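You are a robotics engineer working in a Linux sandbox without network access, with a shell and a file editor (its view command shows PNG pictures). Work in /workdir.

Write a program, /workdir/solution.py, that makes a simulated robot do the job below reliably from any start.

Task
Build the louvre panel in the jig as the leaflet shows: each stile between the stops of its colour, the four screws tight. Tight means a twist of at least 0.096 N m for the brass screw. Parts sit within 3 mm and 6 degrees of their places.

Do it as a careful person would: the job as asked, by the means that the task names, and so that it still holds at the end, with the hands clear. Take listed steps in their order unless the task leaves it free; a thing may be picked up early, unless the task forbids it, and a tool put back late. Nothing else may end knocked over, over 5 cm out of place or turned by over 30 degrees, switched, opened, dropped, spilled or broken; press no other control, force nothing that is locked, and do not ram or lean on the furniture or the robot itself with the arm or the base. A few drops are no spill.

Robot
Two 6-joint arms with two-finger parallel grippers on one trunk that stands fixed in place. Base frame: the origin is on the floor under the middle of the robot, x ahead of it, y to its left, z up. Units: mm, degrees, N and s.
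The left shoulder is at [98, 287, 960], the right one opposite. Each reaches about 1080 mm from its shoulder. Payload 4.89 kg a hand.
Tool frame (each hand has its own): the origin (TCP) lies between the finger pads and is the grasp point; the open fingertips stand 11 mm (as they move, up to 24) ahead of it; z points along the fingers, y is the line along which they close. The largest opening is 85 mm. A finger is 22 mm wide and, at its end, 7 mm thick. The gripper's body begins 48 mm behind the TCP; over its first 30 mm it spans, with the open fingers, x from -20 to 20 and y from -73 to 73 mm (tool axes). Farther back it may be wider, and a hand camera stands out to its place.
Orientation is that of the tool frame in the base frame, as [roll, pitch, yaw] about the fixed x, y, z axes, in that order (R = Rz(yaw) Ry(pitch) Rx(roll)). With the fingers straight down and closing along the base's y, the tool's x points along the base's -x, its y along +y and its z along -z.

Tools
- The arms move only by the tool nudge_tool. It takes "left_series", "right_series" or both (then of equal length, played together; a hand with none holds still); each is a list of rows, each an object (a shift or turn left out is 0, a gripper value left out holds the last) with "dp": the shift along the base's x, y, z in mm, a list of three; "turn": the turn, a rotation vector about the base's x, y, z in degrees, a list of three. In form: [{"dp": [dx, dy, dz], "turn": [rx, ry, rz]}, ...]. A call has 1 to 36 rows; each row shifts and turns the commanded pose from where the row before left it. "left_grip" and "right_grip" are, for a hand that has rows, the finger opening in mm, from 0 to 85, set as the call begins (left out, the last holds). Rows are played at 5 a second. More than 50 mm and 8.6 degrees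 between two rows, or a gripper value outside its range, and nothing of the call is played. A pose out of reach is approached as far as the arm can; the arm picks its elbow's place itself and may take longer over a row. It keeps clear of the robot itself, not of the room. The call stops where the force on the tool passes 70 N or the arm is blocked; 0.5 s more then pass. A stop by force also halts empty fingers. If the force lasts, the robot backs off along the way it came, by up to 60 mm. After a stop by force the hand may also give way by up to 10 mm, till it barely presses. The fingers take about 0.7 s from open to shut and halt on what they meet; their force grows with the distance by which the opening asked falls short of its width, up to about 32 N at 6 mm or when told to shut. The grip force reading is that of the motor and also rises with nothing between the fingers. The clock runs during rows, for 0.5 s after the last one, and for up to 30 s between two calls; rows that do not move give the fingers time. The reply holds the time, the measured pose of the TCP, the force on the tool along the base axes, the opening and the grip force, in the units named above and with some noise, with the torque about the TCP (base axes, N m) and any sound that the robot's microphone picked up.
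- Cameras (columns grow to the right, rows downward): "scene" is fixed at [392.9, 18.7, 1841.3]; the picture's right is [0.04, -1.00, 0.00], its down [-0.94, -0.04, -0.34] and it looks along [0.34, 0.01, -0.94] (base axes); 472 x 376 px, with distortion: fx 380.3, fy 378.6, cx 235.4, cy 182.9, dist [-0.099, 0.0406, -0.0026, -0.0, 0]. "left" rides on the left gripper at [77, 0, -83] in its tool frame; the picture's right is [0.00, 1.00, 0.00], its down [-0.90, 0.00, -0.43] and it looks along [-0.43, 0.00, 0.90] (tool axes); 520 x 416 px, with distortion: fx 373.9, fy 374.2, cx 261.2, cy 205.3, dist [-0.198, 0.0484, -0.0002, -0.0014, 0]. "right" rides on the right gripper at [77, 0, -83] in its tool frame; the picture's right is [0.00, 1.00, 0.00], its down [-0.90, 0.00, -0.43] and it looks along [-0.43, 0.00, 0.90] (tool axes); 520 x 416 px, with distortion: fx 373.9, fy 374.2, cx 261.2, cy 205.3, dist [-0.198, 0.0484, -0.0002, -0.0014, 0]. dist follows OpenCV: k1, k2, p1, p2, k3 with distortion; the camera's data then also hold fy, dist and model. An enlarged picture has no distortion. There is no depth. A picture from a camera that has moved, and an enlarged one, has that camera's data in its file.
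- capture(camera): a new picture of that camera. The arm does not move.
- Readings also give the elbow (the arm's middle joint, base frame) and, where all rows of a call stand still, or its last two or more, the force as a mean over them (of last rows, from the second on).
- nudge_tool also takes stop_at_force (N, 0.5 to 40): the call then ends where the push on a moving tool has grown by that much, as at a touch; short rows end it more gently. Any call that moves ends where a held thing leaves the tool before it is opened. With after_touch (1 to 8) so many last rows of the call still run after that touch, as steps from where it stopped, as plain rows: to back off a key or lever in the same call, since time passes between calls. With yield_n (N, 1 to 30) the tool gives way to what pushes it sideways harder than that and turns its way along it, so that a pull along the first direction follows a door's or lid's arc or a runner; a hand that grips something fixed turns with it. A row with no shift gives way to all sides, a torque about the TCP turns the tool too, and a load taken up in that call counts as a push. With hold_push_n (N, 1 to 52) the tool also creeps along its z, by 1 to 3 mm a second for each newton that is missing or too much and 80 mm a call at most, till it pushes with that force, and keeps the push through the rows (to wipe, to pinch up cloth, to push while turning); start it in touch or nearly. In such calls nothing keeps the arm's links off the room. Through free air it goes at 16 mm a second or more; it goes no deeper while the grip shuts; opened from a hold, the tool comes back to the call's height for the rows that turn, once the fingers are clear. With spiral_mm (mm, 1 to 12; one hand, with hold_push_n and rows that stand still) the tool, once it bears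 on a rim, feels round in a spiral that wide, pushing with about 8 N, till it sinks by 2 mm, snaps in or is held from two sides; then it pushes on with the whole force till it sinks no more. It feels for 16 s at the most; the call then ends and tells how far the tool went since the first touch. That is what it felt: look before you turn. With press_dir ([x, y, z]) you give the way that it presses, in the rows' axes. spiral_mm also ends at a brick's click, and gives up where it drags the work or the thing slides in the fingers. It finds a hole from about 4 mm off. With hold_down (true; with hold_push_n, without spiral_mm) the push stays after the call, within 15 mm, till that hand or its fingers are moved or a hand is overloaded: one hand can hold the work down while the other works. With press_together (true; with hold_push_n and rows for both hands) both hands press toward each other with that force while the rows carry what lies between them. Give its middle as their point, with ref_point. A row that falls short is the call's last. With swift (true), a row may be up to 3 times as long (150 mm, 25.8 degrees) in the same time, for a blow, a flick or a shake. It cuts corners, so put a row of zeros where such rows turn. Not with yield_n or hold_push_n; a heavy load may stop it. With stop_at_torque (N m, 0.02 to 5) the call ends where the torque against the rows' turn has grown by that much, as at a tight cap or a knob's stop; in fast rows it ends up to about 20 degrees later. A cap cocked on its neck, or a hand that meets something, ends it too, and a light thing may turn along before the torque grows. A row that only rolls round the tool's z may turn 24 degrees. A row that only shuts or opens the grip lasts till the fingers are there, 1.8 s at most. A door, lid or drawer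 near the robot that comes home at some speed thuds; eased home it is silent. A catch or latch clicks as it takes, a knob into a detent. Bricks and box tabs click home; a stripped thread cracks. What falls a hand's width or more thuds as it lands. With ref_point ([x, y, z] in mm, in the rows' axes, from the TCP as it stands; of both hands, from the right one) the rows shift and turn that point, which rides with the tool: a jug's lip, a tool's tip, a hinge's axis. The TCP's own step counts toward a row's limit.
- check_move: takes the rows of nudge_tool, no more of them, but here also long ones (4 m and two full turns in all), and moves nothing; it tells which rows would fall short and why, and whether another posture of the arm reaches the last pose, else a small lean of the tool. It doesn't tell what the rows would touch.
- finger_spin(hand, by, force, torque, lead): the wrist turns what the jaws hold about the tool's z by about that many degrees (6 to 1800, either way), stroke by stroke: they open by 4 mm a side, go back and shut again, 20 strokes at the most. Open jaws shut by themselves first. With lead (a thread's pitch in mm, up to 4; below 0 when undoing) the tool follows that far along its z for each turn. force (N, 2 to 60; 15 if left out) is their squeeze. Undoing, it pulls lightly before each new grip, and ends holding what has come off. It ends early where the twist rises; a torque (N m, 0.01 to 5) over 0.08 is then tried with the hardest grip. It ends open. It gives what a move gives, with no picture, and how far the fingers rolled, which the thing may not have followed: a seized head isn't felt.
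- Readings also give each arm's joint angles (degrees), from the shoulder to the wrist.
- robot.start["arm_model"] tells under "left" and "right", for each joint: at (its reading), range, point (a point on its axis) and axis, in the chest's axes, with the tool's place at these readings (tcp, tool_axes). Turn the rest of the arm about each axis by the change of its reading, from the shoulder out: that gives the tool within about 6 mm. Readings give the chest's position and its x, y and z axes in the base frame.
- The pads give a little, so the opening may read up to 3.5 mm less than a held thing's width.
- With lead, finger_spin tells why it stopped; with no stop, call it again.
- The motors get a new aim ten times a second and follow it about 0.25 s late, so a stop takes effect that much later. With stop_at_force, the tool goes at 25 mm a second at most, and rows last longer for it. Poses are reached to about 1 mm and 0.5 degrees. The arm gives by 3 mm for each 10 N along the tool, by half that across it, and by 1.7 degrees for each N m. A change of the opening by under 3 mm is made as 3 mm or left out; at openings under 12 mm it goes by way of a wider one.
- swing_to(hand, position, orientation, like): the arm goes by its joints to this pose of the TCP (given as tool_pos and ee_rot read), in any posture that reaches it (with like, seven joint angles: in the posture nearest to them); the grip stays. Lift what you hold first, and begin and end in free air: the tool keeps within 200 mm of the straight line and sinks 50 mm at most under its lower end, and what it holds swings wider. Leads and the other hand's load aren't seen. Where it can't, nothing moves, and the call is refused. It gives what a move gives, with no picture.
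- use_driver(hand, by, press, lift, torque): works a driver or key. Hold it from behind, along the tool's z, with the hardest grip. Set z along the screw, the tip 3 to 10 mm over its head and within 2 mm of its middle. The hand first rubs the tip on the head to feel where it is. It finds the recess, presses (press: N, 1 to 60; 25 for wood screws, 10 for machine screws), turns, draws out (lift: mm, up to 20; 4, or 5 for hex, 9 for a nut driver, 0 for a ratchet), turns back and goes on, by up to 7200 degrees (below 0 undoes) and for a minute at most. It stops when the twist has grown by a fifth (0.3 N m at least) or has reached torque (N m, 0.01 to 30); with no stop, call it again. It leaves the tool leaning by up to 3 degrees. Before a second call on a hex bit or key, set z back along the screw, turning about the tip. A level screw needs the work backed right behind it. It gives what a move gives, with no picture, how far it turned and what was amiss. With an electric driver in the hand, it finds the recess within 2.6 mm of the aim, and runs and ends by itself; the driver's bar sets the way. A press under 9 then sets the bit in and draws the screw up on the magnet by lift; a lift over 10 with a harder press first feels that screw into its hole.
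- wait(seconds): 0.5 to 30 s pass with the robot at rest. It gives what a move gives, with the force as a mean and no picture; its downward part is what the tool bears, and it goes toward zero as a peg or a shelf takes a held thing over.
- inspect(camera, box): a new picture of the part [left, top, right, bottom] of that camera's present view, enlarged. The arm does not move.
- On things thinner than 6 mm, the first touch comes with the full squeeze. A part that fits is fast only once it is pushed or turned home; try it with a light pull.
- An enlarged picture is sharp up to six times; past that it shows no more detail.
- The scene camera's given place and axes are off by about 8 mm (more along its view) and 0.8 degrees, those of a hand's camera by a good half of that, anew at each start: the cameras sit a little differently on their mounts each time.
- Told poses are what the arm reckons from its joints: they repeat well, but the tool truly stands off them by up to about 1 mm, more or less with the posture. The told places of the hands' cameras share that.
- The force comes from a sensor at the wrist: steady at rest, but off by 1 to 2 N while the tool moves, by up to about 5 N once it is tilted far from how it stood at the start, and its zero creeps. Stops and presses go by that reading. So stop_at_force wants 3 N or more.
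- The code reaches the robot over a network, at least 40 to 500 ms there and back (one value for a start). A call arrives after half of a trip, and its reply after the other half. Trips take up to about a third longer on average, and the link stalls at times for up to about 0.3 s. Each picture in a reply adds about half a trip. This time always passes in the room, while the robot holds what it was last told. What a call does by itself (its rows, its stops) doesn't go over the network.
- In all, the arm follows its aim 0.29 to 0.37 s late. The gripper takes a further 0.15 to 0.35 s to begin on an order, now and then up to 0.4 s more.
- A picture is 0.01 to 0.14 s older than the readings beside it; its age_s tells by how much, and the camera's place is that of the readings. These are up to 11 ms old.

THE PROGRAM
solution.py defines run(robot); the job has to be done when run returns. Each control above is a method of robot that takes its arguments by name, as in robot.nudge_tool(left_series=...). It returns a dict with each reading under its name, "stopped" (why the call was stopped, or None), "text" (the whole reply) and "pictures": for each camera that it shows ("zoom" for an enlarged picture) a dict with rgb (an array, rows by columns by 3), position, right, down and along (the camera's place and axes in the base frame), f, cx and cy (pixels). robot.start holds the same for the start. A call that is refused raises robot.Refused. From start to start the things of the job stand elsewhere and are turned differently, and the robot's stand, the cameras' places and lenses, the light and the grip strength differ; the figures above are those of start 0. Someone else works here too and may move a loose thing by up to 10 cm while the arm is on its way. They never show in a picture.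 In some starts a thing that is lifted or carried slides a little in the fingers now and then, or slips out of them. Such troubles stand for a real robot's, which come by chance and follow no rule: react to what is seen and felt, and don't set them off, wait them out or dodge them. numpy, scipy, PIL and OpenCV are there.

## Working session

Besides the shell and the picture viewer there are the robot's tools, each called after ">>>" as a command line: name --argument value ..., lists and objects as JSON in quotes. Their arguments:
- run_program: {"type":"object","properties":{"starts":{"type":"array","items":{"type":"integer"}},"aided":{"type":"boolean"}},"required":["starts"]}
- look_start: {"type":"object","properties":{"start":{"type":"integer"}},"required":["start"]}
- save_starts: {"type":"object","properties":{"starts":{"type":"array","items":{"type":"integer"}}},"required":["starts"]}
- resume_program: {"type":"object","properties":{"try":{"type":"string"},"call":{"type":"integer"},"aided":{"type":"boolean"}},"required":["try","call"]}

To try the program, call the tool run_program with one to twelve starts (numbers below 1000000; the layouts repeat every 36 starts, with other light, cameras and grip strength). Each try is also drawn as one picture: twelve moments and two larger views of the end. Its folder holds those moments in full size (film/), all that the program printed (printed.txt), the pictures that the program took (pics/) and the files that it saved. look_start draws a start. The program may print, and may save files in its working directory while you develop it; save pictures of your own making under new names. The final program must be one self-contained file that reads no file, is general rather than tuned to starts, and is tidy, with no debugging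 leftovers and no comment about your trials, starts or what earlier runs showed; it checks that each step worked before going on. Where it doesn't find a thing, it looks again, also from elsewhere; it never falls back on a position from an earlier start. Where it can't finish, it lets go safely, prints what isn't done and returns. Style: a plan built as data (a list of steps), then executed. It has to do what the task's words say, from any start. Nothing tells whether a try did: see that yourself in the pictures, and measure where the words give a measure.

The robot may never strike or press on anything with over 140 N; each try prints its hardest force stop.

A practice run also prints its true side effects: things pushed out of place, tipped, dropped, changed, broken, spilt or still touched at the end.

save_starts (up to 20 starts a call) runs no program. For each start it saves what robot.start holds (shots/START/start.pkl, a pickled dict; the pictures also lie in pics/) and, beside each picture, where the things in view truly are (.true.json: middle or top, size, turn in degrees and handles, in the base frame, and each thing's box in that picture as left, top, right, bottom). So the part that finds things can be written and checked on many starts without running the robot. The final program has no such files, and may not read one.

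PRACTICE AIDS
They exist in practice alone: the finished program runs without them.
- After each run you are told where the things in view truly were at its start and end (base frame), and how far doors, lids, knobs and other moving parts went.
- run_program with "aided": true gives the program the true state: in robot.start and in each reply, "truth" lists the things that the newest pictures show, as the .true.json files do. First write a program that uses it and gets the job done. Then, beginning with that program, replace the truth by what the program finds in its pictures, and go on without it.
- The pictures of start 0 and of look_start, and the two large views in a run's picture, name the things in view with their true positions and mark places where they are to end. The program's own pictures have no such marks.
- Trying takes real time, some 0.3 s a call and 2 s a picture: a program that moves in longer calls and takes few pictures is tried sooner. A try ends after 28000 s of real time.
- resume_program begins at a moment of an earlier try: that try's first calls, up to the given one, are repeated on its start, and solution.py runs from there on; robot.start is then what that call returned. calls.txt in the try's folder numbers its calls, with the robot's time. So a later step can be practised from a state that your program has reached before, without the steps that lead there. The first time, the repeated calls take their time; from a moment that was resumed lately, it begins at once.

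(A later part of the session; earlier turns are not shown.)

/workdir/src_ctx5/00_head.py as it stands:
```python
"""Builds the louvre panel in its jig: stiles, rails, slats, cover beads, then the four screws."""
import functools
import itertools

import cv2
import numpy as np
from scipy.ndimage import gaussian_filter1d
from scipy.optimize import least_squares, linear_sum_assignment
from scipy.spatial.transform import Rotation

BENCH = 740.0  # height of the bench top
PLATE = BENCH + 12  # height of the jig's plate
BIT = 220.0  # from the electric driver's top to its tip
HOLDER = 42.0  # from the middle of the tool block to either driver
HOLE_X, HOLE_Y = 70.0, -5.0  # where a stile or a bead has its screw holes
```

```bash
cd /workdir && cat src/00_head.py src/10_geometry.py src/40_arms.py src/45_hand.py src/50_shop.py
```

```text
"""Builds the louvre panel in its jig: stiles, rails, slats, cover beads, then the four screws."""
import contextlib
import functools
import itertools

import cv2
import numpy as np
from scipy.ndimage import gaussian_filter1d
from scipy.optimize import least_squares, linear_sum_assignment
from scipy.spatial.transform import Rotation

BENCH = 740.0  # height of the bench top
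PLATE = BENCH + 12  # height of the jig's plate
BIT = 220.0  # from the electric driver's top to its tip
HOLDER = 43.0  # from the middle of the tool block to either driver
HOLE_X, HOLE_Y = 70.0, -5.0  # where a stile or a bead has its screw holes


# ---------------------------------------------------------------- geometry
# A pose is a 4 x 4 matrix. Lengths are in mm, angles in degrees.

def shift(x=0.0, y=0.0, z=0.0):
    T = np.eye(4)
    T[:3, 3] = x, y, z
    return T


def turn(x=0.0, y=0.0, z=0.0):
    """The pose that turns by the rotation vector (x, y, z)."""
    T = np.eye(4)
    T[:3, :3] = cv2.Rodrigues(np.radians([x, y, z], dtype=float))[0]
    return T


def nudged(T, d):
    """T, shifted by d[:3] and turned by d[3:] in its own axes."""
    return T @ shift(*d[:3]) @ turn(*d[3:])


def inverse(T):
    out = np.eye(4)
    out[:3, :3] = T[:3, :3].T
    out[:3, 3] = -T[:3, :3].T @ T[:3, 3]
    return out


def apply(T, points):
    return np.asarray(points, float) @ T[:3, :3].T + T[:3, 3]


def difference(A, B):
    """The shift and the turn, both in the base's axes, that take pose A to pose B."""
    return B[:3, 3] - A[:3, 3], Rotation.from_matrix(B[:3, :3] @ A[:3, :3].T).as_rotvec(degrees=True)


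def distance(A, B):
    """How far apart two poses are, as (mm, degrees)."""
    return tuple(np.linalg.norm(part) for part in difference(A, B))


def moved(T, dp=(0, 0, 0), dr=(0, 0, 0)):
    """T, shifted by dp and turned on the spot by dr, in the base's axes."""
    out = turn(*dr) @ T
    out[:3, 3] = T[:3, 3] + dp
    return out


def above(T, height):
    return shift(z=height) @ T


def between(A, B, step, angle):
    """Evenly spaced poses from A (left out) to B."""
    dp, dr = difference(A, B)
    n = int(max(1, np.ceil(np.linalg.norm(dp) / step), np.ceil(np.linalg.norm(dr) / angle)))
    return [moved(A, dp * k / n, dr * k / n) for k in range(1, n + 1)]


def flat(x, y, z, yaw):
    return shift(x, y, z) @ turn(z=yaw)


def yaw_of(T):
    return np.degrees(np.arctan2(T[1, 0], T[0, 0]))


def tilt_of(T):
    return np.degrees(np.arccos(np.clip(T[2, 2], -1, 1)))


def unit(v):
    return np.asarray(v, float) / np.linalg.norm(v)


def upright(T):
    """The turn about a bar's length that brings the face that is now uppermost to its top."""
    return max((turn(x=roll) for roll in (0, 90, 180, 270)), key=lambda R: (T @ R)[2, 2])


def spread_out(poses, points):
    """The same points, as each of these poses places them."""
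    return np.einsum("nij,mj->nmi", poses[:, :3, :3], points) + poses[:, None, :3, 3]


FINGERS_DOWN = turn(y=180)
HALF_TURNS = [np.eye(4), turn(z=180), turn(x=180), turn(y=180)]


# ---------------------------------------------------------------- reach and clearance

SIDE = {"left": 1, "right": -1}
UPPER_ARM, FOREARM, SIDESTEP, WRIST, HAND = 425.0, 392.0, 134.1, 100.0, 242.1
JOINT_LOW = np.array([-160, -85, 9, -60, 25, -171])  # the joints' ranges, less a margin


def joint_high(gap):
    """The ranges' other ends. The wider the fingers are open, the sooner they meet the forearm."""
    return np.array([160, 105, 150, 200, 157 - gap / 7, 171])


def shoulder(side):
    return np.array([60.0, 420.0 * SIDE[side], 960.0])


def heading(side, point):
    """The direction in which an arm reaches out to a point."""
    return np.degrees(np.arctan2(*(point[:2] - shoulder(side)[:2])[::-1]))


def joints_for(side, poses):
    """The six joint angles for each tool pose, with the elbow up. Out of reach, the elbow is at zero."""
    m, poses = SIDE[side], np.reshape(poses, (-1, 4, 4))
    z = poses[:, :3, 2]
    wrist = poses[:, :3, 3] - HAND * z - shoulder(side)
    radius = np.maximum(np.hypot(wrist[:, 0], wrist[:, 1]), SIDESTEP)
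    bearing = np.arctan2(wrist[:, 1], wrist[:, 0]) + m * np.arcsin(SIDESTEP / radius)
    out, across = arm_plane(bearing)
    axis = np.cross(z, across)
    axis /= np.maximum(np.linalg.norm(axis, axis=1, keepdims=True), 1e-9)
    ahead, up = np.sum((wrist - WRIST * axis) * out, 1), (wrist - WRIST * axis)[:, 2]
    elbow = np.arccos(np.clip((ahead ** 2 + up ** 2 - UPPER_ARM ** 2 - FOREARM ** 2) / (2 * UPPER_ARM * FOREARM), -1, 1))
    lift = np.arctan2(ahead, up) - np.arctan2(FOREARM * np.sin(elbow), UPPER_ARM + FOREARM * np.cos(elbow))
    dip = np.arctan2(-axis[:, 2], np.sum(axis * out, 1))
    swing = np.pi / 2 + m * np.arcsin(np.clip(np.sum(z * across, 1), -1, 1))
    roll = -m * np.arctan2(np.sum(poses[:, :3, 1] * axis, 1), -np.sum(poses[:, :3, 0] * axis, 1))
    return np.degrees(np.stack([-m * bearing, lift, elbow, lift + elbow - dip, swing, roll], 1))


def arm_plane(bearing):
    c, s = np.cos(bearing), np.sin(bearing)
    return np.stack([c, s, 0 * c], 1), np.stack([-s, c, 0 * c], 1)


def arm_at(side, joints):
    """For each set of joint angles, the tool's pose and the middles of balls that cover the arm."""
    m, up = SIDE[side], np.array([0.0, 0.0, 1.0])
    q = np.radians(np.reshape(joints, (-1, 6))).T[:, :, None]
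    out, across = arm_plane(-m * q[0, :, 0])
    bend, dip = q[1] + q[2], q[1] + q[2] - q[3]
    elbow = shoulder(side) + UPPER_ARM * (np.sin(q[1]) * out + np.cos(q[1]) * up) - m * 7 * across
    knuckle = elbow + FOREARM * (np.sin(bend) * out + np.cos(bend) * up)
    axis = np.cos(dip) * out - np.sin(dip) * up
    corner = knuckle - m * (SIDESTEP - 7) * across
    wrist = corner + WRIST * axis
    z = np.sin(q[4]) * np.cross(across, axis) - m * np.cos(q[4]) * across
    x = -np.cos(q[5]) * axis - m * np.sin(q[5]) * np.cross(axis, z)
    poses = np.tile(np.eye(4), (len(z), 1, 1))
    poses[:, :3] = np.stack([x, np.cross(z, x), z, wrist + HAND * z], 2)
    links = [(elbow, knuckle, 17), (knuckle - m * 60 * across, corner, 4), (corner - 20 * axis, wrist, 6)]
    drum = [knuckle + k * across + 48 * (np.cos(a) * out + np.sin(a) * up) for k in (-39, 0, 39) for a in np.arange(14) * np.pi / 7]
    return poses, np.stack([a + (b - a) * k for a, b, n in links for k in np.linspace(0, 1, n)] + drum, 1)


ARM_RADII = np.r_[62, 60, 55, 48, np.full(12, 42.0), 55, np.full(10, 43.0), np.full(42, 19.0)]


def hand_balls(gap):
    """Balls (x, y, z, radius) that cover the hand at this opening, in the tool frame."""
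    tip, half = fingertip(gap), gap / 2
    balls = [(0, 0, z, 44) for z in range(-135, -271, -27)]
    balls += [(28 * np.cos(a), 28 * np.sin(a), -108, 15) for a in np.arange(8) * np.pi / 4]
    balls += [(-45, 0, -95, 19), (-45, 0, -114, 19), (83, 0, -101, 27), (55, 0, -120, 14)]
    for s in (-1, 1):
        balls += [(x, s * (half + 3.75), tip - 3.75 - 7 * k, 3.75) for x in (-7.25, 0, 7.25) for k in range(5)]
        balls += [(x, s * (half + y), tip - back, 4) for x in (-3, 3) for y, back in ((6, 14), (9, 22), (10, 30))]
        balls += [(x, s * (half + 9), tip - 45, 9) for x in (-11, 0, 11)]
        knee, hip = np.array([half + 27, tip - 50]), np.array([53 + 0.14 * gap, -62 - 0.3 * gap])
        balls += [(x, s * y, z, 11) for x in (-5, 5) for y, z in np.linspace(knee, hip, 4)]
        balls += [(0, s * 14, -68, 21), (0, s * 30, -80, 21)]
    return np.array(balls, float)


def gaps_to(points, radii, things):
    """For each row of balls, the least gap to the boxes of these (shape, pose) pairs."""
    least = np.full(len(points), 99.0)
    low, high = points.min(1) - radii.max(), points.max(1) + radii.max()
    for shape, T in things:
        corners = apply(T, list(itertools.product(*zip(shape.low.min(0), shape.high.max(0)))))
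        rows = np.all((low < corners.max(0) + 40) & (high > corners.min(0) - 40), 1)
        if rows.any():
            local = apply(inverse(T), points[rows]).astype(np.float32)
            for a, b in zip(shape.low, shape.high):
                beyond = np.abs(local - ((a + b) / 2).astype(np.float32)) - ((b - a) / 2).astype(np.float32)
                gap = np.linalg.norm(np.maximum(beyond, 0), axis=2) + np.minimum(beyond.max(2), 0) - radii
                least[rows] = np.minimum(least[rows], gap.min(1))
    return least


# ---------------------------------------------------------------- a hand and its camera

NO_WAY = 100.0  # the price of a pose that the hand cannot take


class Trouble(Exception):
    """Something did not go as planned; the step looks again and tries anew."""


class NoWay(Trouble):
    """A hand finds no free way to a pose, and so has not moved."""


class Hand:
    def __init__(self, robot, side, world):
        self.robot, self.side, self.world = robot, side, world
        self.other = None
        self.mount = np.eye(4)  # how far the camera is off its told place
        self.tint = np.ones(3)  # the gains that take out its colour cast
        self.jig = None  # the jig's pose as this hand sees it
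        self.held = None  # the name of what the hand holds
        self.load = None  # its shape, and its pose in the tool frame
        self.random = np.random.default_rng(0)
        self.read(robot.start)
        self.aim = self.pose  # the commanded pose

    def read(self, reply):
        self.pose = shift(*reply[f"{self.side}_tool_pos"])
        self.pose[:3, :3] = Rotation.from_euler("xyz", reply[f"{self.side}_ee_rot"], degrees=True).as_matrix()
        self.gap = float(reply[f"{self.side}_finger_gap"])
        self.force = np.array(reply.get(f"{self.side}_mean force", reply[f"{self.side}_ft_force"]), float)
        self.torque = np.array(reply[f"{self.side}_torque"], float)
        self.reply = reply

    # ---- moving

    def play(self, poses, grip=None, **options):
        """Runs through these poses, one a row. Tells whether a force stopped it."""
        for first in range(0, len(poses), 36):
            rows = []
            for T in poses[first:first + 36]:
                dp, dr = difference(self.aim, T)
                rows.append({"dp": dp.tolist(), "turn": dr.tolist()})
                self.aim = T
            if grip is not None:
                options[f"{self.side}_grip"] = float(grip)
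            self.read(self.robot.nudge_tool(**{f"{self.side}_series": rows}, **options))
            stopped = self.reply["stopped"]
            if stopped or "hold_push_n" in options or distance(self.aim, self.pose)[0] > 12:
                self.aim = self.pose
            [note("LEANT", key, self.pose) for key in self.reply if "leant" in key]  # dev
            if "left the tool" in str(stopped):
                self.rest(1.0)
            self.mind_load()
            if stopped:
                return True
        return False

    def line(self, goal, step=30.0, **options):
        return self.play(between(self.aim, goal, step, 6.0), **options)

    def feel(self, goal, force, step=4.0, **options):
        """Goes slowly toward the goal. Tells whether it met something."""
        return self.line(goal, step, stop_at_force=force, **options)

    def rest(self, seconds=0.5):
        self.read(self.robot.wait(seconds=seconds))
        self.mind_load()

    def mind_load(self):
        """Raises Trouble if the fingers have shut on nothing where they held something."""
        if self.held and self.gap < 2.5:
            name, self.world.lost[self.held] = self.held, self.pose @ self.load[1]
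            self.held = self.load = None
            raise Trouble(f"the {name} has slipped out of the {self.side} hand")

    def grip(self, opening):
        self.play([self.aim] * 3, opening)

    def release(self, opening):
        self.grip(opening)
        self.held = self.load = None

    def settle(self, goal):
        """The arm takes aims in steps of 1 mm and 0.5 degrees. Goes to the step nearest to the goal."""
        for _ in range(3):
            dp, dr = difference(self.pose, goal)
            dp, dr = np.round(dp) * (np.abs(dp) > 0.62), np.round(2 * dr) / 2 * (np.abs(dr) > 0.32)
            if not dp.any() and not dr.any():
                break
            if self.line(moved(self.aim, dp, dr), 5):
                raise Trouble(f"the {self.side} hand met something")

    def slide(self, dp, force, step=4.0):
        """Goes slowly by whole millimetres. Tells whether it met something."""
        return self.feel(moved(self.aim, np.round(dp)), force, step)

    # ---- planning

    def balls(self, joints, gap, load):
        poses, arm = arm_at(self.side, joints)
        hand = hand_balls(gap)
        if load is not None:
            hand = np.vstack([hand, np.c_[apply(load[1], load[0].skin), np.zeros(len(load[0].skin))]])
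        return (spread_out(poses, hand[:, :3]), hand[:, 3]), (arm, ARM_RADII)

    def room_at(self, joints, gap=None, load=None, skip=()):
        """The least gap to anything at each set of joint angles; far below zero if out of reach."""
        room, gap = np.full(len(joints), -99.0), self.gap if gap is None else gap
        rows = np.all((joints > JOINT_LOW) & (joints < joint_high(gap)), 1)
        if not rows.any():
            return room
        things = self.world.things(skip)
        if self.other.load and not {"other hand", "other load"} & set(skip):
            things.append((self.other.load[0], self.other.pose @ self.other.load[1]))
        groups = self.balls(joints[rows], gap, load)
        room[rows] = np.min([gaps_to(points, radii, things) for points, radii in groups], 0)
        if "other hand" not in skip:
            theirs = self.other.balls(joints_for(self.other.side, self.other.pose), self.other.gap, None)
            for (points, radii), (spots, sizes) in itertools.product(groups, theirs):
                big, large = radii > 10, sizes > 10
                apart = np.linalg.norm(points[:, big, None] - spots[:, None, large], axis=3)
                room[rows] = np.minimum(room[rows], (apart - radii[big, None] - sizes[large]).min((1, 2)) - 5)
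        return room

    def room(self, poses, gap=None, load=None, skip=()):
        return self.room_at(joints_for(self.side, poses), gap, load, skip)

    def price(self, poses, gap, skip=(), rise=60.0):
        """What speaks against each pose: little room at it or above it, or an arm at full stretch."""
        skip = (*skip, "other hand")
        room = np.minimum(self.room(poses, gap, skip=skip), self.room(shift(z=rise) @ poses, gap, skip=skip))
        stretch = np.maximum(25 - joints_for(self.side, poses)[:, 2], 0) / 4
        return stretch + 4 * np.clip(2 - room, 0, 3) + 0.3 * np.clip(8 - room, 0, 6) + NO_WAY * (room < -0.5)

    def route(self, goal, gap):
        """Joint angles along a free way to the goal, over one or two waypoints if need be."""
        start, end = joints_for(self.side, [self.aim, goal])
        start = np.clip(start, JOINT_LOW + 0.1, joint_high(gap) - 0.1)
        ends = self.room_at(np.array([start, end]), gap, self.load)
< truncated lines 349-392 >
...    start, joints = self.aim, self.route(goal, gap)
        poses = arm_at(self.side, joints)[0]
        step, angle = (32.0, 6.0) if self.load else (42.0, 7.5)
        moves = np.array([distance(a, b) for a, b in zip(poses, poses[1:])]) / [step, angle]
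        run = np.r_[0, np.cumsum(moves.max(1) + 1e-6)]
        speeds = np.r_[0.35, 0.7, np.ones(max(0, int(np.ceil(run[-1] - 2.1)))), 0.7, 0.35]
        marks = np.cumsum(speeds) * run[-1] / speeds.sum()
        rows = arm_at(self.side, np.stack([np.interp(marks, run, q) for q in joints.T], 1))[0]
        rows = between(self.aim, rows[0], 45, 8) + list(rows[1:-1]) + [goal]
        if self.play(rows, grip) or distance(self.pose, goal)[0] > 5:
            reached = np.argmin([sum(distance(self.pose, T)) for T in rows])
            self.aim, back = self.pose, [start, *rows][reached::-1][:4]
            self.play(between(self.aim, back[0], 30, 6) + back[1:])
            raise Trouble(f"the {self.side} hand was held up on its way")

    # ---- looking

    def view(self, picture):
        view = View(picture, self.gap, self.mount, self.tint)
        if self.load:
            view.blinds.append((self.load[0], view.tool @ self.load[1]))
        return view

    def look(self):
        self.rest()
        return self.view(self.robot.capture(camera=self.side)["pictures"][self.side])

    def lookouts(self, target, far, yaw, tilt, turns):
        """Free tool poses that put the target in the picture's clear part, those nearest the wish first."""
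        options, clear = [], unit([0.42 if self.load else 0.0, -0.08, 1])
        for dy, dt, scale in itertools.product(turns, (0, 8, 16, 26, 36, 46, -12, -24, -36), (1.0, 0.85, 1.2, 1.5)):
            camera = turn(z=yaw + dy) @ turn(y=25.48 - tilt - dt) @ FINGERS_DOWN @ LENS
            camera[:3, 3] = target - camera[:3, :3] @ clear * far * scale
            cost = abs((dy + 90) % 180 - 90) / 3 + abs(yaw + dy) / 30 + abs(dt) + 60 * abs(scale - 1)
            options.append((cost + 40 * (dt < 0) + 25 * (dt > 40 or scale > 1.3), camera @ inverse(LENS)))
        poses = np.array([T for _, T in sorted(options, key=lambda option: option[0])])
        return poses[self.room(poses, 85.0, self.load) > 14]

    def look_at(self, target, far, yaw=0.0, tilt=20.0, turns=(0, -20, 20, -40, 40), grip=85.0, patch=()):
        """A view of the target, in which nothing known hides the points of the patch round it."""
        points, things = np.reshape(patch, (-1, 3)) + target, self.world.things()
        poses = (T for T in self.lookouts(np.asarray(target, float), far, yaw, tilt, turns)
                 if not hidden((T @ LENS)[:3, 3], points, things, 0.0).any())
        for T in itertools.islice(poses, 0, 25, 5):
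            with contextlib.suppress(NoWay):
                self.travel(T, None if self.load else grip)
                return self.look()
        raise NoWay(f"the {self.side} hand finds no place to look from")


class World:
    """Where the things are, as far as is known."""

    def __init__(self):
        self.shapes, self.poses = {}, {}
        self.lost = {}  # where things were last seen that have fallen or are not found
        self.snags = []  # the tool poses at which a thing could not be taken
        self.put("bench", Shape([], [[(560, 1500), (-900, 900), (BENCH - 50, BENCH)]]), np.eye(4))

    def put(self, name, shape, T):
        self.shapes[name], self.poses[name] = shape, T

    def drop(self, name):
        self.poses.pop(name, None)

    def refit(self, name, views, slack):
        """Brings a thing's pose up to date. Tells whether it is still about where it was."""
        shape = self.shapes[name]
        fit = Fit(shape, self.poses[name], views, slack, self.things(skip=(name,)))
        note("refit", name, fit.share, fit.support, fit.pose, np.r_[difference(self.poses[name], fit.pose)])  # dev
        if fit.share < 0.55 or (fit.share < 0.8 and fit.support < 0.35):
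            return False
        self.poses[name] = fit.pose
        for floor in (BENCH, PLATE):
            z = floor - shape.low[:, 2].min()
            if abs(fit.pose[2, 3] - z) < 2.5 and tilt_of(fit.pose) < 1.0 and shape.size[2] > 12:
                self.poses[name] = flat(*fit.pose[:2, 3], z, yaw_of(fit.pose))
        return True

    def things(self, skip=()):
        return [(self.shapes[name], T) for name, T in self.poses.items() if name not in skip]

    def on_bench(self):
        """The things whose true shapes are known."""
        return self.things(skip=("bench", "leaflet", "wall", "tools"))


# ---------------------------------------------------------------- getting to know the bench

WOODWORK = ["red stile", "blue stile", "rail 1", "rail 2", "bead 1", "bead 2"]
SLATS = [f"slat {k}" for k in range(1, 7)]
RIGHT_SIDE = [(20, -20), (20, -290), (20, -540)]  # the spots that show the jig and the bench to its right
GLANCES = [(0, 0), (70, 90), (-70, -90), (-70, 110), (90, -70)]  # where a search looks instead, try by try


class Shop:
    """The two hands and what they know of the bench."""

    def __init__(self, robot):
        self.robot, self.world = robot, World()
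        self.left, self.right = Hand(robot, "left", self.world), Hand(robot, "right", self.world)
        self.left.other, self.right.other = self.right, self.left
        self.seated = set()  # the names of the parts that are in their places
        self.misses = {}  # how far a part was off its place the last time
        self.jig_cleared = False  # whether the jig's plate may serve to lay a part on for a while
        self.block_in_use = True  # whether screws are left in the screw block
        self.driver_yaw = 0.0  # how the driver was turned in its block
        self.bit = np.array([0.0, 0.0, -BIT])  # its tip as last sighted, in its own frame
        self.tries = 0  # how often the present step has failed

    def spot(self, x, y, z=0.0):
        """A point given in the jig's frame."""
        return apply(self.right.jig, (x, y, z))

    def park(self, hand):
        hand.travel(shift(520, 400 * SIDE[hand.side], 1080) @ FINGERS_DOWN, None if hand.load else 85.0)

    def set_up(self):
        """Finds the jig and calibrates both hand cameras on it."""
        world = self.world
        world.put("unknown", block((700, 1500), (-900, 900), (BENCH, BENCH + 260)), np.eye(4))
        self.park(self.left)
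        for centre in ((800, 0), (800, -200), (800, 150), (700, 0)):
            share, jig, _ = find_jig(self.right.look_at((*centre, PLATE), 420), centre)
            if share > 0.6:
                break
        else:
            raise Trouble("the jig is not to be seen")
        self.right.jig = jig
        world.put("unknown", block((-250, 600), (-900, 900), (0, 55)), jig)
        world.put("jig", JIG, jig)
        world.put("wall", block((-900, 700), (670, 900), (-800, 1000)), jig)
        world.put("leaflet", block((150, 500), (-330, 330), (0, 260)), jig)
        world.put("tools", block((-150, 200), (430, 620), (0, 220)), jig)
        for hand in (self.right, self.left):
            self.calibrate(hand)
            self.park(hand)
        world.put("jig", JIG, self.right.jig)
        world.drop("unknown")
        views = [self.left.look_at(self.spot(120, 250), 400), self.right.look_at(self.spot(120, -130), 400)]
        (score, foot), = Plan(views, 0, self.spot(250, 0), (200, 450)).scan(LEAFLET_FOOT, range(-40, 41, 2), 1)
        note("leaflet", score, foot)  # dev
        if score > 0.6:
            world.put("leaflet", block((-3, 150), (-216, 216), (0, 335)), foot @ turn(y=35))

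    def calibrate(self, hand):
        jig, pictures, hand.tint = self.right.jig, [], np.ones(3)
        for x, y, yaw, far, gap in ((0, 0, 0, 350, 85), (-20, 110, -60, 260, 35), (-20, -110, -60, 260, 55),
                                    (-20, -110, 60, 260, 20), (-20, 110, 60, 260, 45)):
            pictures.append(hand.look_at(apply(jig, (x, y, 10)), far, yaw, grip=gap))
        _, jig, along = fit_jig(pictures[0], jig)
        for view in pictures:
            view.pose = view.told @ shift(z=along)
        hand.mount, hand.jig, quality = calibrate(pictures, jig)
        note("calibrated", hand.side, hand.mount, hand.jig, quality)  # dev
        if quality < 0.75:
            raise Trouble(f"the {hand.side} camera does not agree with the jig")
        hand.tint = tint_from(pictures[0], hand.jig)

    def overview(self, hand, spots, far=420):
        """Views of these spots of the bench; each new try looks from a little elsewhere."""
        self.park(hand.other)
        dx, dy = GLANCES[self.tries % len(GLANCES)]
        views = [hand.look_at(self.spot(x + dx, min(y + dy, 480)), far) for x, y in spots]
        [keep("survey", view) for view in views]  # dev
        return views

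    def search(self, names, views, centre, half):
        """Finds anew those of the named things that are neither in their places nor in a hand."""
        world = self.world
        loose = [name for name in names if name not in {*self.seated, self.left.held, self.right.held}]
        last = {name: world.poses.pop(name, world.lost.get(name)) for name in loose if name in {*world.poses, *world.lost}}
        for kind, group in itertools.groupby(loose, kind_of):
            group, others = list(group), world.on_bench()
            found = kind.search(views, self.spot(*centre), half, others, len(group), [last[n] for n in group if n in last])
            moves = [[min(distance(last[name], T)[0], 150) if name in last else 150 + rank for T in found]
                     for rank, name in enumerate(group)]
            for row, column in zip(*linear_sum_assignment(moves)):
                world.put(group[row], kind.shape, found[column])
                note("found", group[row], found[column])  # dev
        world.lost.update({name: T for name, T in last.items() if name not in world.poses})

    def survey_woodwork(self):
        views = self.overview(self.right, RIGHT_SIDE)
        self.search(WOODWORK, views, (40, -260), (300, 500))
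        return views

    def survey_supplies(self):
        """Finds what stands to the left of the jig: the drivers in their block, the slats, the screw block."""
        world = self.world
        views = self.overview(self.left, [(0, 290), (90, 460)])
        if self.left.held != "driver":
            views.append(self.left.look_at(self.spot(60, 500, 200), 300, tilt=25))
            self.search(["driver"], views, (50, 480), (240, 200))
        if "driver" in world.poses:
            top = world.poses["driver"]
            guesses = [flat(*top[:2, 3], BENCH, yaw_of(top) + yaw) @ shift(-HOLDER) for yaw in (0, 180)]
            fit = max((Fit(TOOL_BLOCK, T, views, (5, 5, 0, 0, 0, 12), [(DRIVER, top)]) for T in guesses), key=lambda fit: fit.share)
            note("tool block", fit.share, fit.pose)  # dev
            if fit.share > 0.55:
                world.drop("tools")
                world.put("tool block", TOOL_BLOCK, fit.pose)
                world.put("hand driver", block((-17, 17), (-17, 17), (70, 197)), fit.pose @ shift(-HOLDER))
        self.search([*SLATS, "comb", "screw block"], views, (50, 390), (330, 240))
        if "comb" not in world.poses and all(name in world.poses and name not in self.seated for name in SLATS):
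            middle = np.mean([world.poses[name][:2, 3] for name in SLATS], 0)
            world.put("comb", COMB, flat(*middle, BENCH, yaw_of(world.poses[SLATS[0]]) + 90))
        return views

    def hunt(self, hand, name, overview):
        """Finds a part that may have fallen and lie anyhow: where it was last, else where its colour shows."""
        world, shape = self.world, kind_of(name).shape
        hue, family = ("white", SLATS) if name in SLATS else ("brown", WOODWORK)
        last = [T for T in (world.poses.pop(name, None), world.lost.get(name)) if T is not None]
        alike = [(world.shapes[other], world.poses[other]) for other in family if other in world.poses]
        plan = Plan(overview, 20, self.spot(20, 200 * SIDE[hand.side]), (240, 460), 4.0, alike)
        patches = plan.scan(outline(hue, 130, 12, 16), range(0, 180, 10), 2, 100.0)
        searched = []
        for T in [*last, *(T for score, T in patches if score > 0.2)]:
            centre = np.r_[T[:2, 3], BENCH + 30]
            if all(np.linalg.norm(centre - spot) > 70 for spot in searched):
                searched.append(centre)
                views = [hand.look_at(centre, 340, heading(hand.side, centre) + yaw, 24) for yaw in (-50, 0, 50)]
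                pose = find_fallen(shape, hue, views, centre, world.on_bench(), alike)
                [keep("hunt " + name, view, T=pose, centre=centre, world=dict(world.poses)) for view in views]  # dev
                note("HUNT", name, centre, pose)  # dev
                if pose is not None:
                    world.lost[name] = pose
                    return world.put(name, shape, pose)
        raise Trouble(f"the {name} is not to be seen")

    def locate(self, hand, name, survey):
        """The pose of a loose part, from a close look at it."""
        world, kind = self.world, kind_of(name)
        if self.tries or name not in world.poses:
            overview = survey()
            if name not in world.poses or name in world.lost or self.tries > 2:
                self.hunt(hand, name, overview)
        T = world.poses[name]
        yaw = (yaw_of(T) + 90 * (1 + (name in WOODWORK))) % 180 - 90
        view = hand.look_at(T[:3, 3], 260, yaw, 15, (0, 180, -180, -30, 30, -60, 60, -90, 90))
        keep("pre " + name, view, T=T)  # dev
        if not world.refit(name, [view], kind.slack):
            raise Trouble(f"the {name} is not where it was")
        T = world.poses[name]
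        if kind.shape in (BEAD, SLAT) and T[2, 2] < 0:
            T = T @ turn(x=180)
        world.poses[name] = bead_way_round(T, view) if kind.shape is BEAD else T
        return world.poses[name]

    def free_spots(self, length, width):
        """Poses on the bench or on the jig's plate where a bar of this size has room, the handiest first."""
        jig, plan = self.right.jig, Plan(self.overview(self.right, RIGHT_SIDE), 0, self.spot(20, -300), (320, 480), 3.0)
        patch = np.array(list(itertools.product(np.linspace(-0.5, 0.5, 24) * (length + 16), np.linspace(-0.5, 0.5, 6) * (width + 26), [0])))
        spots = np.array([jig @ flat(x, y, BENCH - PLATE, yaw)
                          for x in range(-140, 201, 17) for y in range(-600, -190, 17) for yaw in range(0, 180, 15)])
        spots = spots[plan.at("green", spread_out(spots, patch)).mean(1) > 0.93]
        if self.jig_cleared:
            spots = np.array([*spots, *(jig @ flat(x, y, 0, 90) for x in (-20, 0, 20, 40) for y in (0, -20))])
        room = gaps_to(spread_out(shift(z=9) @ spots, patch), np.zeros(len(patch)), self.world.on_bench())
        order = np.argsort(np.abs(spots[:, 0, 3] - jig[0, 3] + 20) / 40 - np.minimum(room, 9))
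        return spots[order][room[order] > 1]
```

```bash
cd /workdir && cat src/70_screws.py; cat sim_b.py; cat devlib.py
```

```text
# ---------------------------------------------------------------- screws
# The left hand stands each screw in its hole, holding it by the head.

SCREWS = [f"screw {k}" for k in range(1, 5)]
BEAD_TOP = PLATE + 44
STARTED, DRIVEN = BEAD_TOP + 3, BEAD_TOP - 8  # the height of a screw's middle, stood in its hole and tight
LYING_SLACK = (0, 1.5, 1.5, 5, 0, 0)
SCREW_SPOTS = [(120, 230), (150, 420), (-40, 260), (-40, 450), (220, 120), (0, 0), (-60, -200)]  # where to look for loose ones


def head_grasp(lean):
    """The tool's pose in a standing screw's frame, with the head just inside the pads' ends."""
    return shift(z=10) @ turn(y=-lean) @ FINGERS_DOWN @ shift(-3, 0, 4.5 - fingertip(9))


def lying_grasp(yaw, tilt, aside=0):
    """(cost, width, grasp) for a lying screw, with the pads' lowest corner on the bench.

    At yaw 0 or 180 the pads meet the sides of the head, at 90 or 270 the screw's two ends; else they turn it as they close."""
    askew = abs((yaw + 90) % 180 - 90)
    x, height, width = (9.9, 4.65, 9.0) if askew < 8 else (0.0, 3.4, 18.0 if askew < 28 else 24.0)
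    sin, cos = abs(np.sin(np.radians(tilt))), np.cos(np.radians(tilt))
    inset = np.clip(0.35 * height / max(sin, 0.01), height / (sin + cos), 11)
    depth = (height - inset * sin) / cos
    anchor = turn(y=-83) @ shift(x, 0, height - 3.4) @ turn(z=yaw) @ shift(-aside * np.sign(tilt)) @ turn(y=-tilt)
    grasp = anchor @ FINGERS_DOWN @ shift(np.sign(tilt) * (inset - 11), 0, depth - fingertip(width))
    return abs(tilt) / 10 + aside + np.interp(askew, (0, 5, 45, 70, 90), (0, 1, 5, 10, 3)), width, grasp


def facing(point, z, turns):
    """Upright poses over a point, turned by these angles from the left arm's heading."""
    return [flat(*point[:2], z, heading("left", point) + yaw) for yaw in turns]


def look_down_at(shop, point, far):
    """A close view of a point on top of something, from wherever the left hand has a free sight of it."""
    turns = (0, -20, 20, -40, 40, -70, 70, -110, 110, -150, 150)
    return shop.left.look_at(point, far, heading("left", point), 10, turns, patch=[edge[0] for edge in circle(0, 0, 3, 7)])


def standing_screws(shop):
    world = shop.world
    if "screw block" not in world.poses:
        return []
    view = shop.left.look_at(apply(world.poses["screw block"], (0, 0, 15)), 220, tilt=20)
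    keep("block", view)  # dev
    if not world.refit("screw block", [view], (4, 4, 0, 0, 0, 2)):
        raise Trouble("the screw block is not where it was")
    fits = [Fit(SCREW, world.poses["screw block"] @ shift(x, 0, 16), [view], (1.5, 1.5, 0, 1, 1, 0), world.things())
            for x in (-75, -25, 25, 75)]
    note("standing", np.array([fit.share for fit in fits]))  # dev
    return [facing(fit.pose[:3, 3], BENCH + 16, [0])[0] for fit in fits if fit.share > 0.6]


def lying_fits(shop, view, centre, reach, count):
    """Fits of what looks like a screw lying round a point, on the bench or on top of something; the best first."""
    kind, things = KINDS["screw"], shop.world.on_bench()
    tall = [(shop.world.shapes[name], T) for name, T in shop.world.poses.items() if name in ("leaflet", "comb", *SLATS, *SCREWS)]
    guesses = kind.guesses([view], centre, (reach, reach), count, tall, Relief(things, centre, reach))
    return sorted((kind.fit(T, [view], things) for score, T in guesses if score > 0.2), key=lambda fit: -fit.share - fit.support)


def screw_lying_near(shop, point):
    """The pose of the screw that lies within a few cm of a point, from close by; None if there is none."""
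    view = look_down_at(shop, point, 170)
    keep("lying", view)  # dev
    fits = lying_fits(shop, view, point, 36, 3)
    note("lying", *[np.r_[fit.share, fit.pose[:3, 3].round()] for fit in fits])  # dev
    return fits[0].pose if fits and fits[0].share + fits[0].support > 1.25 else None


def likely_places(shop, name):
    """Yields points where a loose screw may lie: where it was last, then what overviews of the bench show."""
    checked = [np.r_[T[:2, 3], BENCH + 3] for T in [shop.world.lost.get(name)] if T is not None]
    yield from checked
    for x, y in [*(apply(inverse(shop.right.jig), point)[:2] for point in checked), *SCREW_SPOTS]:
        with contextlib.suppress(NoWay):
            view, = shop.overview(shop.left, [(x, y)], 300)
            fits = lying_fits(shop, view, shop.spot(x, y), 220, 10)
            note("loose", *[np.r_[fit.share, fit.support, fit.pose[:3, 3].round()] for fit in fits[:5]])  # dev
            points = [fit.pose[:3, 3] for fit in fits if fit.share + fit.support > 1.0]
            for point in [p for p in points if all(np.linalg.norm(p - q) > 15 for q in checked)][:4]:
                checked.append(point)
                yield point


def lying_screw(shop, name):
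    for point in likely_places(shop, name):
        with contextlib.suppress(NoWay):
            T = screw_lying_near(shop, point)
            if T is not None:
                return T
    raise Trouble("no screw is to be seen")


def screw_rests(shop):
    """Poses for a screw on the free bench and what speaks against each, the best first: they let it be taken by its head."""
    spots = np.array([shop.spot(x, y, BENCH - PLATE) for x in range(-120, 181, 20) for y in range(190, 581, 30)])
    room = gaps_to(spots[:, None], np.zeros(1), shop.world.things(skip=("bench",)))
    spots, room = spots[room > 20], room[room > 20]
    rests = np.array([flat(*spot, yaw) @ KINDS["screw"].rest for spot in spots for yaw in range(0, 360, 15)])
    slanting, steep = (np.minimum(shop.left.price(rests @ lying_grasp(0, tilt)[2], 19.0, ("bench",), 30.0), 20).reshape(len(spots), -1)
                       for tilt in (-60, 0))
    costs = (2 * slanting + np.roll(slanting, 1, 1) + np.roll(slanting, -1, 1)) / 4
    costs = (costs + 0.3 * steep.mean(1)[:, None] + 0.1 * np.maximum(50 - room, 0)[:, None]).ravel()
    return rests[np.argsort(costs)], np.sort(costs)


def sweep_screw(shop, name):
    """Sweeps a screw that lies too awkwardly for any grip into the open, with the shut fingertips. Tells where it should lie."""
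    hand, world = shop.left, shop.world
    spot = np.r_[world.poses[name][:2, 3], BENCH]
    tools = np.array([turn(z=heading("left", spot) + yaw) @ turn(y=-lean) @ turn(z=spin) @ FINGERS_DOWN @ shift(z=-fingertip(0))
                      for yaw in (-50, 0, 50) for lean in (8, 20, 32, 44) for spin in range(0, 360, 30)])
    tools[:, 2, 3] -= spread_out(tools, np.array([*itertools.product((-7, 7), (-6.7, 6.7), [fingertip(0)])]))[:, :, 2].min(1)
    options = []
    for way in (turn(z=yaw)[:3, 0] for yaw in range(0, 360, 15)):
        costs = sum(hand.price(shift(*spot + far * way) @ tools, 0.0, ("bench", name), 25.0) for far in (-26, 0, 26))
        rest = spot + 40 * way
        room = gaps_to(rest[None, None], np.zeros(1), world.things(skip=("bench", name)))[0]
        costs += way @ unit(spot - shoulder("left")) * 4 + np.maximum(30 - room, 0) / 3 + NO_WAY * (room < 10)
        options.append((costs.min(), shift(*spot - 26 * way) @ tools[costs.argmin()], way))
    cost, start, way = min(options, key=lambda option: option[0])
    note("SWEEP", cost, start, way)  # dev
    if cost > 0.9 * NO_WAY:
        raise Trouble("the screw lies where the fingers cannot get at it")
    hand.travel(above(start, 25), 0.0)
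    if not hand.slide((0, 0, -21), 5.0):
        hand.slide((0, 0, -7), 3.0, 1.0)
    hand.slide(52 * way + (0, 0, 1), 8.0, 2.0)
    hand.line(above(hand.aim, 25), 8)
    world.lost[name] = shift(*30 * way) @ world.poses.pop(name)
    return world.lost[name][:3, 3]


def lay_handy(shop, name):
    """Lays a screw that cannot be taken by its head where it can, or at least nearer to that. Tells where it lies."""
    hand, (rests, costs) = shop.left, screw_rests(shop)
    if hand.held != name:
        square = [lying_grasp(yaw, tilt) for yaw in range(0, 360, 90) for tilt in range(-60, 45, 4)]
        anyhow = [lying_grasp(yaw, tilt, aside) for yaw in range(0, 360, 5) for tilt in range(-60, 45, 4) for aside in (0, 3.5)]
        choice = choose_grasp(hand, name, square, rests[:12], 30.0, limit=14) or choose_grasp(hand, name, anyhow, (), 30.0, limit=20)
        if choice is None:
            return sweep_screw(shop, name)
        take(hand, name, choice, LYING_SLACK, 30.0, touch=True)
    set_down(hand, rests[np.argmin(costs + hand.price(rests @ inverse(hand.load[1]), hand.gap + 6, ("bench",)))])
    shop.world.lost[name] = shop.world.poses.pop(name)
    return shop.world.lost[name][:3, 3]


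def held_by_head(hand):
    return hand.load[1][2, 2] < -0.75 and 7 < hand.gap < 11


def pick_screw(shop, name, seats):
    hand, world = shop.left, shop.world
    for other in set(SCREWS) - shop.seated:
        world.drop(other)
    if shop.tries or not {"comb", "screw block"} <= set(world.poses):
        shop.survey_supplies()
    if (shop.block_in_use or shop.tries) and (name not in world.lost or shop.tries > 2):
        standing = standing_screws(shop)
        shop.block_in_use = len(standing) > 0
        options = [(abs(lean - 15) / 8 + abs(yaw) / 30, 9.0, turn(z=yaw) @ head_grasp(lean))
                   for lean in (0, 10, 16, 22, 28, 33, 37) for yaw in (0, -25, 25, -50, 50, -75, 75)]
        for T in standing:
            world.put(name, SCREW, T)
            choice = choose_grasp(hand, name, options, seats, 30.0)
            if choice is not None:
                return take(hand, name, choice, (2, 2, 0, 1, 1, 0), 30.0)
        world.drop(name)
    T = lying_screw(shop, name)
    options = [((60 - tilt) / 4, *lying_grasp(0, -tilt)[1:]) for tilt in (60, 56, 52, 48)]
    for _ in range(5):
        world.put(name, SCREW, T)
        choice = choose_grasp(hand, name, options, seats, 30.0)
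        if choice is not None:
            return take(hand, name, choice, LYING_SLACK, 30.0, touch=True)
        T = screw_lying_near(shop, lay_handy(shop, name))
        if T is None:
            break
    raise Trouble("the screw does not lie where it can be taken")


def find_hole(view, place):
    """The middle of the screw hole near its place, or None if it does not show."""
    keep("hole", view)  # dev
    spots = place + np.dstack([*np.mgrid[-7:7.1:0.5, -7:7.1:0.5], np.zeros((29, 29))])
    light = cv2.GaussianBlur(view.sample(view.project(spots)).sum(2), (0, 0), 3)
    fit = Fit(HOLE, shift(*spots.reshape(-1, 3)[light.argmin()]), [view], (1, 1, 0, 0, 0, 0))
    note("hole", fit.share, light.min() / np.median(light), fit.pose[:3, 3] - place)  # dev
    return fit.pose[:3, 3] if fit.share > 0.6 and light.min() < 0.55 * np.median(light) else None


def stands_in_hole(shop, name, view, hole):
    """Whether a screw shows standing in a hole, by its outline and its colour. If so, it counts as seated."""
    fit = Fit(SCREW, facing(hole, STARTED, [0])[0], [view], (1.5, 1.5, 1, 2, 2, 0), shop.world.things(skip=(name,)))
    points = [*itertools.product((-2.5, 0, 2.5), (-2.5, 0, 2.5), [10]), *itertools.product([0], [0], (0, 2, 4, 6))]
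    r, g, b = view.sample(view.project(apply(fit.pose, points))[None])[0].T + 8
    brass = np.mean((r * b < 0.76 * g * g) & (r > 1.05 * g))
    note("STANDS", name, fit.share, brass, fit.pose[:3, 3] - (*hole[:2], STARTED), tilt_of(fit.pose))  # dev
    if fit.share < 0.25 or brass < 0.35 or fit.pose[2, 3] > STARTED + 4 or np.linalg.norm(fit.pose[:2, 3] - hole[:2]) > 3.5:
        return False
    shop.world.put(name, SCREW, facing(fit.pose[:3, 3], STARTED, [0])[0])
    shop.seated.add(name)
    return True


def straighten_bead(shop, side):
    """Pushes a bead that has swung inboard back against the jig's outer stops, with the right hand's shut fingertips."""
    hand, leans = shop.right, np.array([0, 6, 12, 16])
    shop.park(shop.left)
    poses = np.array([hand.jig @ shift(48 * side, 0, 37.5 + 0.2 * lean) @ turn(0.5 * lean, -0.87 * lean) @ turn(z=90)
                      @ FINGERS_DOWN @ shift(z=-fingertip(0)) for lean in leans])
    start = poses[np.argmin(leans / 3 + hand.price(shift(21 * side, 0, 12) @ poses, 0.0))]
    hand.travel(above(start, 25), 0.0)
    hand.settle(above(start, 25))
    if not hand.slide((0, 0, -25), 3.0, 2.0):
        hand.slide((21 * side, 0, 0), 4.0, 1.0)
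        note("straightened", hand.force, np.r_[difference(start, hand.pose)])  # dev
        hand.line(moved(hand.aim, (-4 * side, 0, 0)), 4)
    hand.line(above(hand.aim, 25), 12)
    shop.park(hand)


def fit_screw(shop, name, side, end):
    hand = shop.left
    shop.park(shop.right)
    if hand.held and not held_by_head(hand):
        lay_handy(shop, name)
    place = apply(hand.jig, (95 * side, HOLE_X * end, 44))
    view = look_down_at(shop, place, 160)
    if shop.tries and not hand.held and stands_in_hole(shop, name, view, place):
        return
    hole = find_hole(view, place)
    if hole is None or abs(hole[0] - place[0]) > 2.2:
        straighten_bead(shop, side)
        hole = None
    if not hand.held:
        pick_screw(shop, name, facing(place, STARTED, range(-45, 46, 15)))
    if hole is None:
        hole = find_hole(look_down_at(shop, place, 160), place)
    if hole is None:
        raise Trouble("the screw hole is not to be seen")
    seats = facing(hole, STARTED, range(-45, 46, 15))
    seat = seats[best_seat(hand, [above(seat, 1) for seat in seats], 30.0)]
    hover = above(seat, 21) @ inverse(hand.load[1])
    beside = moved(hover, shop.spot(104 * side, 150, 52) - place)  # the way along the bead keeps the screw off the open slats
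    if hand.room([beside], load=hand.load)[0] > 14:
        hand.travel(beside)
    hand.travel(hover)
    for dx, dy in [*SEARCH, (1, 1), (-1, -1), (1, -1), (-1, 1)]:
        check_load(hand, hand.look(), (0.5, 0.4, 0.8, 3, 6, 0))
        goal = seat @ shift(dx, dy) @ inverse(hand.load[1])
        hand.settle(above(goal, 14))
        hand.slide((0, 0, -15), 3.5, 1.0)
        short = hand.pose[2, 3] - goal[2, 3]
        note("screw down", dx, dy, hand.force, np.r_[difference(goal, hand.pose)])  # dev
        if short < 3.5:
            break
        hand.line(above(hand.aim, 21 - short), 6)
    else:
        raise Trouble("the screw does not enter its hole")
    leave(hand, 30.0)
    shop.world.lost[name] = shop.world.poses.pop(name)
    view = hand.look()
    keep("stood", view)  # dev
    if not stands_in_hole(shop, name, view, hole):
        raise Trouble("the screw does not stand in its hole")
LY=pickle.load(open('/workdir/lying.pkl','rb'))
def sim(d):
    quiet();out=[]
    for T in LY[d[-2:]]:
        shop=built(d);hand=shop.left;W=shop.world;log=[T[:2,3].round().tolist(),round(np.degrees(np.arctan2(T[1,2],T[0,2])))]
        hand.look=lambda:None;W.refit=lambda *a:True;hand.rest=lambda *a:None;hand.force=np.zeros(3)
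        def grip(o):
            hand.gap=9 if o==0 else o
        hand.grip=grip
        global note
        note=lambda *a:log.append((round(a[2],1),*a[3:5])) if a[0]=='grasp' and a[2] not in(14,100) else None
        try:
            look_down_at(shop,T[:3,3],170)
            place=apply(hand.jig,(-95,70,44));seats=facing(place,STARTED,range(-45,46,15))
            options = [((60 - tilt) / 4, *lying_grasp(0, -tilt)[1:]) for tilt in (60, 56, 52, 48)]
            for k in range(5):
                W.put('screw 4',SCREW,T)
                c=choose_grasp(hand,'screw 4',options,seats,30.)
                if c: take(hand,'screw 4',c,0,30.,True);log.append('TAKEN');hand.travel(above(seats[3],21)@inverse(hand.load[1]));break
                p=lay_handy(shop,'screw 4');T=W.lost['screw 4'];look_down_at(shop,p,170)
                log.append((apply(inverse(hand.jig),p)[:2].round().astype(int).tolist(),round(np.degrees(np.arctan2(T[1,2],T[0,2])))))
        except Trouble as t: log.append(str(t))
        out.append(log)
    return d[-2:],out
for r in pmap(sim,[d for d in surveys() if len(LY.get(d[-2:],()))]):
    for o in r[1]: print(r[0],*[str(x).replace('np.float64','') for x in o])


import pickle,time,traceback,os
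np.set_printoptions(precision=2,suppress=True,linewidth=200)
CALLS=[0];CLOCK=[0];LOG=[]
class Spy:
    def __init__(s,r): s._r=r;s.start=r.start;s.Refused=r.Refused;s.truth=r.start.get('truth')
    def __getattr__(s,n):
        f=getattr(s._r,n)
        def g(**k):
            r=f(**k);CALLS[0]+=1;CLOCK[0]=r.get('clock',CLOCK[0])
            if r.get('truth'): s.truth=r['truth']
            if n=='nudge_tool': open('replies.txt','a').write('[%d] %s | %s\n'%(CALLS[0],{a:(len(b) if 'series' in a else b) for a,b in k.items()},str(r.get('text')).replace('\n',' ; ')))
            for key in r:
                if 'sound' in key or 'heard' in key: note('SOUND',r[key])
            if r.get('stopped') and 'stop_at_force' not in k: note('STOP',n,r['stopped'])
            return r
        return g
SPY=[]
def note(*a):
    if a[0]=='TROUBLE': SPY[0].capture(camera='scene')
    print('[%d %.0f]'%(CALLS[0],CLOCK[0]),*[pp(x) for x in a])
def pp(x):
    if isinstance(x,np.ndarray) and x.shape==(4,4): return '<%s r%s>'%(x[:3,3].round(1),Rotation.from_matrix(x[:3,:3]).as_euler('xyz',degrees=True).round(1))
    if isinstance(x,(float,np.floating)): return '%.2f'%x
    return x
def keep(tag,view,**k):
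    v=View.__new__(View);v.__dict__.update(view.__dict__);v.rgb=np.clip(view.rgb,0,255).astype(np.uint8);v.smooth=None
    v.blinds=[(s.__dict__,T) for s,T in view.blinds]
    pickle.dump((v.__dict__,k),open('v%04d_%s_%d.pkl'%(CALLS[0],tag.replace(' ','_'),len(LOG)),'wb'));LOG.append(0)
def named(s):
    for k,v in [*globals().items(),*(('STILE["%s"]'%k,v) for k,v in STILE.items())]:
        if v is s: return k
    return s.__dict__
def unnamed(v):
    if isinstance(v,str): return eval(v)
    s=Shape.__new__(Shape);s.__dict__.update(v);return s
def checkpoint(job,tag):
    d=dict(calls=CALLS[0],poses=job.world.poses,lost=job.world.lost,shapes={k:named(v) for k,v in job.world.shapes.items()},
        hands={h.side:dict(mount=h.mount,tint=h.tint,aim=h.aim,jig=h.jig,held=h.held,pose=h.pose,gap=h.gap,load=h.load and (named(h.load[0]),h.load[1])) for h in(job.left,job.right)},
        job={k:v for k,v in job.__dict__.items() if k not in('robot','world','left','right')})
    pickle.dump(d,open('ck_%s.pkl'%tag,'wb'))
def restore(job,path):
    d=pickle.load(open(path,'rb'));CALLS[0]=d['calls'];job.world.poses=d['poses'];job.world.lost=d.get('lost',{});job.jig_cleared=True
    for k,v in d['shapes'].items(): job.world.shapes[k]=unnamed(v)
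    for h in(job.left,job.right):
        h.__dict__.update(d['hands'][h.side])
        if h.load: h.load=unnamed(h.load[0]),h.load[1]
    job.__dict__.update(d['job'])
def run(robot):
    SPY.append(Spy(robot));shop=Shop(SPY[0]);first=0;t0=time.process_time()
    global LAST
    if RESUMES:
        _,path,first,LAST=min(RESUMES,key=lambda r:abs(r[0]-robot.start['clock']));restore(shop,path);note('resumed',path)
    if RESUME: restore(shop,RESUME[0]);first=RESUME[1]
    try:
        for number,step in list(enumerate(PLAN))[first:LAST]:
            if number in SKIP: continue
            STEP[0]=number;ok=attempt(shop,*step)
            if not ok:
                note('FAILED',number,step[0])
                if not GO_ON or number<5 or shop.left.held or shop.right.held: break
                shop.world.drop(step[2] if len(step)>2 else '')
            shop.right.rest();checkpoint(shop,'%02d'%(number+1));note('DONE',number,step[0],'tries',shop.tries,'cpu',time.process_time()-t0)
        else: note('ALL DONE')
    except Exception: traceback.print_exc(file=__import__('sys').stdout)
    print(' '*3000)
STEP=[0];DROPS={};RNG=np.random.default_rng(1)
_play=Hand.play
def chaos_play(self,poses,grip=None,**k):
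    "dev only: lets the load fall during a travel. DROPS: step -> list of (travel count with load, share of the way)"
    todo=DROPS.get(STEP[0])
    if todo and self.held and not k and sys._getframe(1).f_code.co_name=='travel' and len(poses)>3:
        n,share=todo[0]
        if n>0: todo[0]=(n-1,share)
        else:
            todo.pop(0);c=max(2,int(len(poses)*share));held=self.held
            if c>2: _play(self,poses[:c-2])
            self.held=None;_play(self,poses[c-2:c+1],self.gap+16);note('CHAOS drop',held,self.pose@self.load[1]);_play(self,[self.aim]*2);_play(self,[self.aim]*5,0);self.held=held
            self.mind_load();return True
    return _play(self,poses,grip,**k)
Hand.play=chaos_play
import sys
RESUMES=();RESUME=None;LAST=99;SKIP=();GO_ON=False
```

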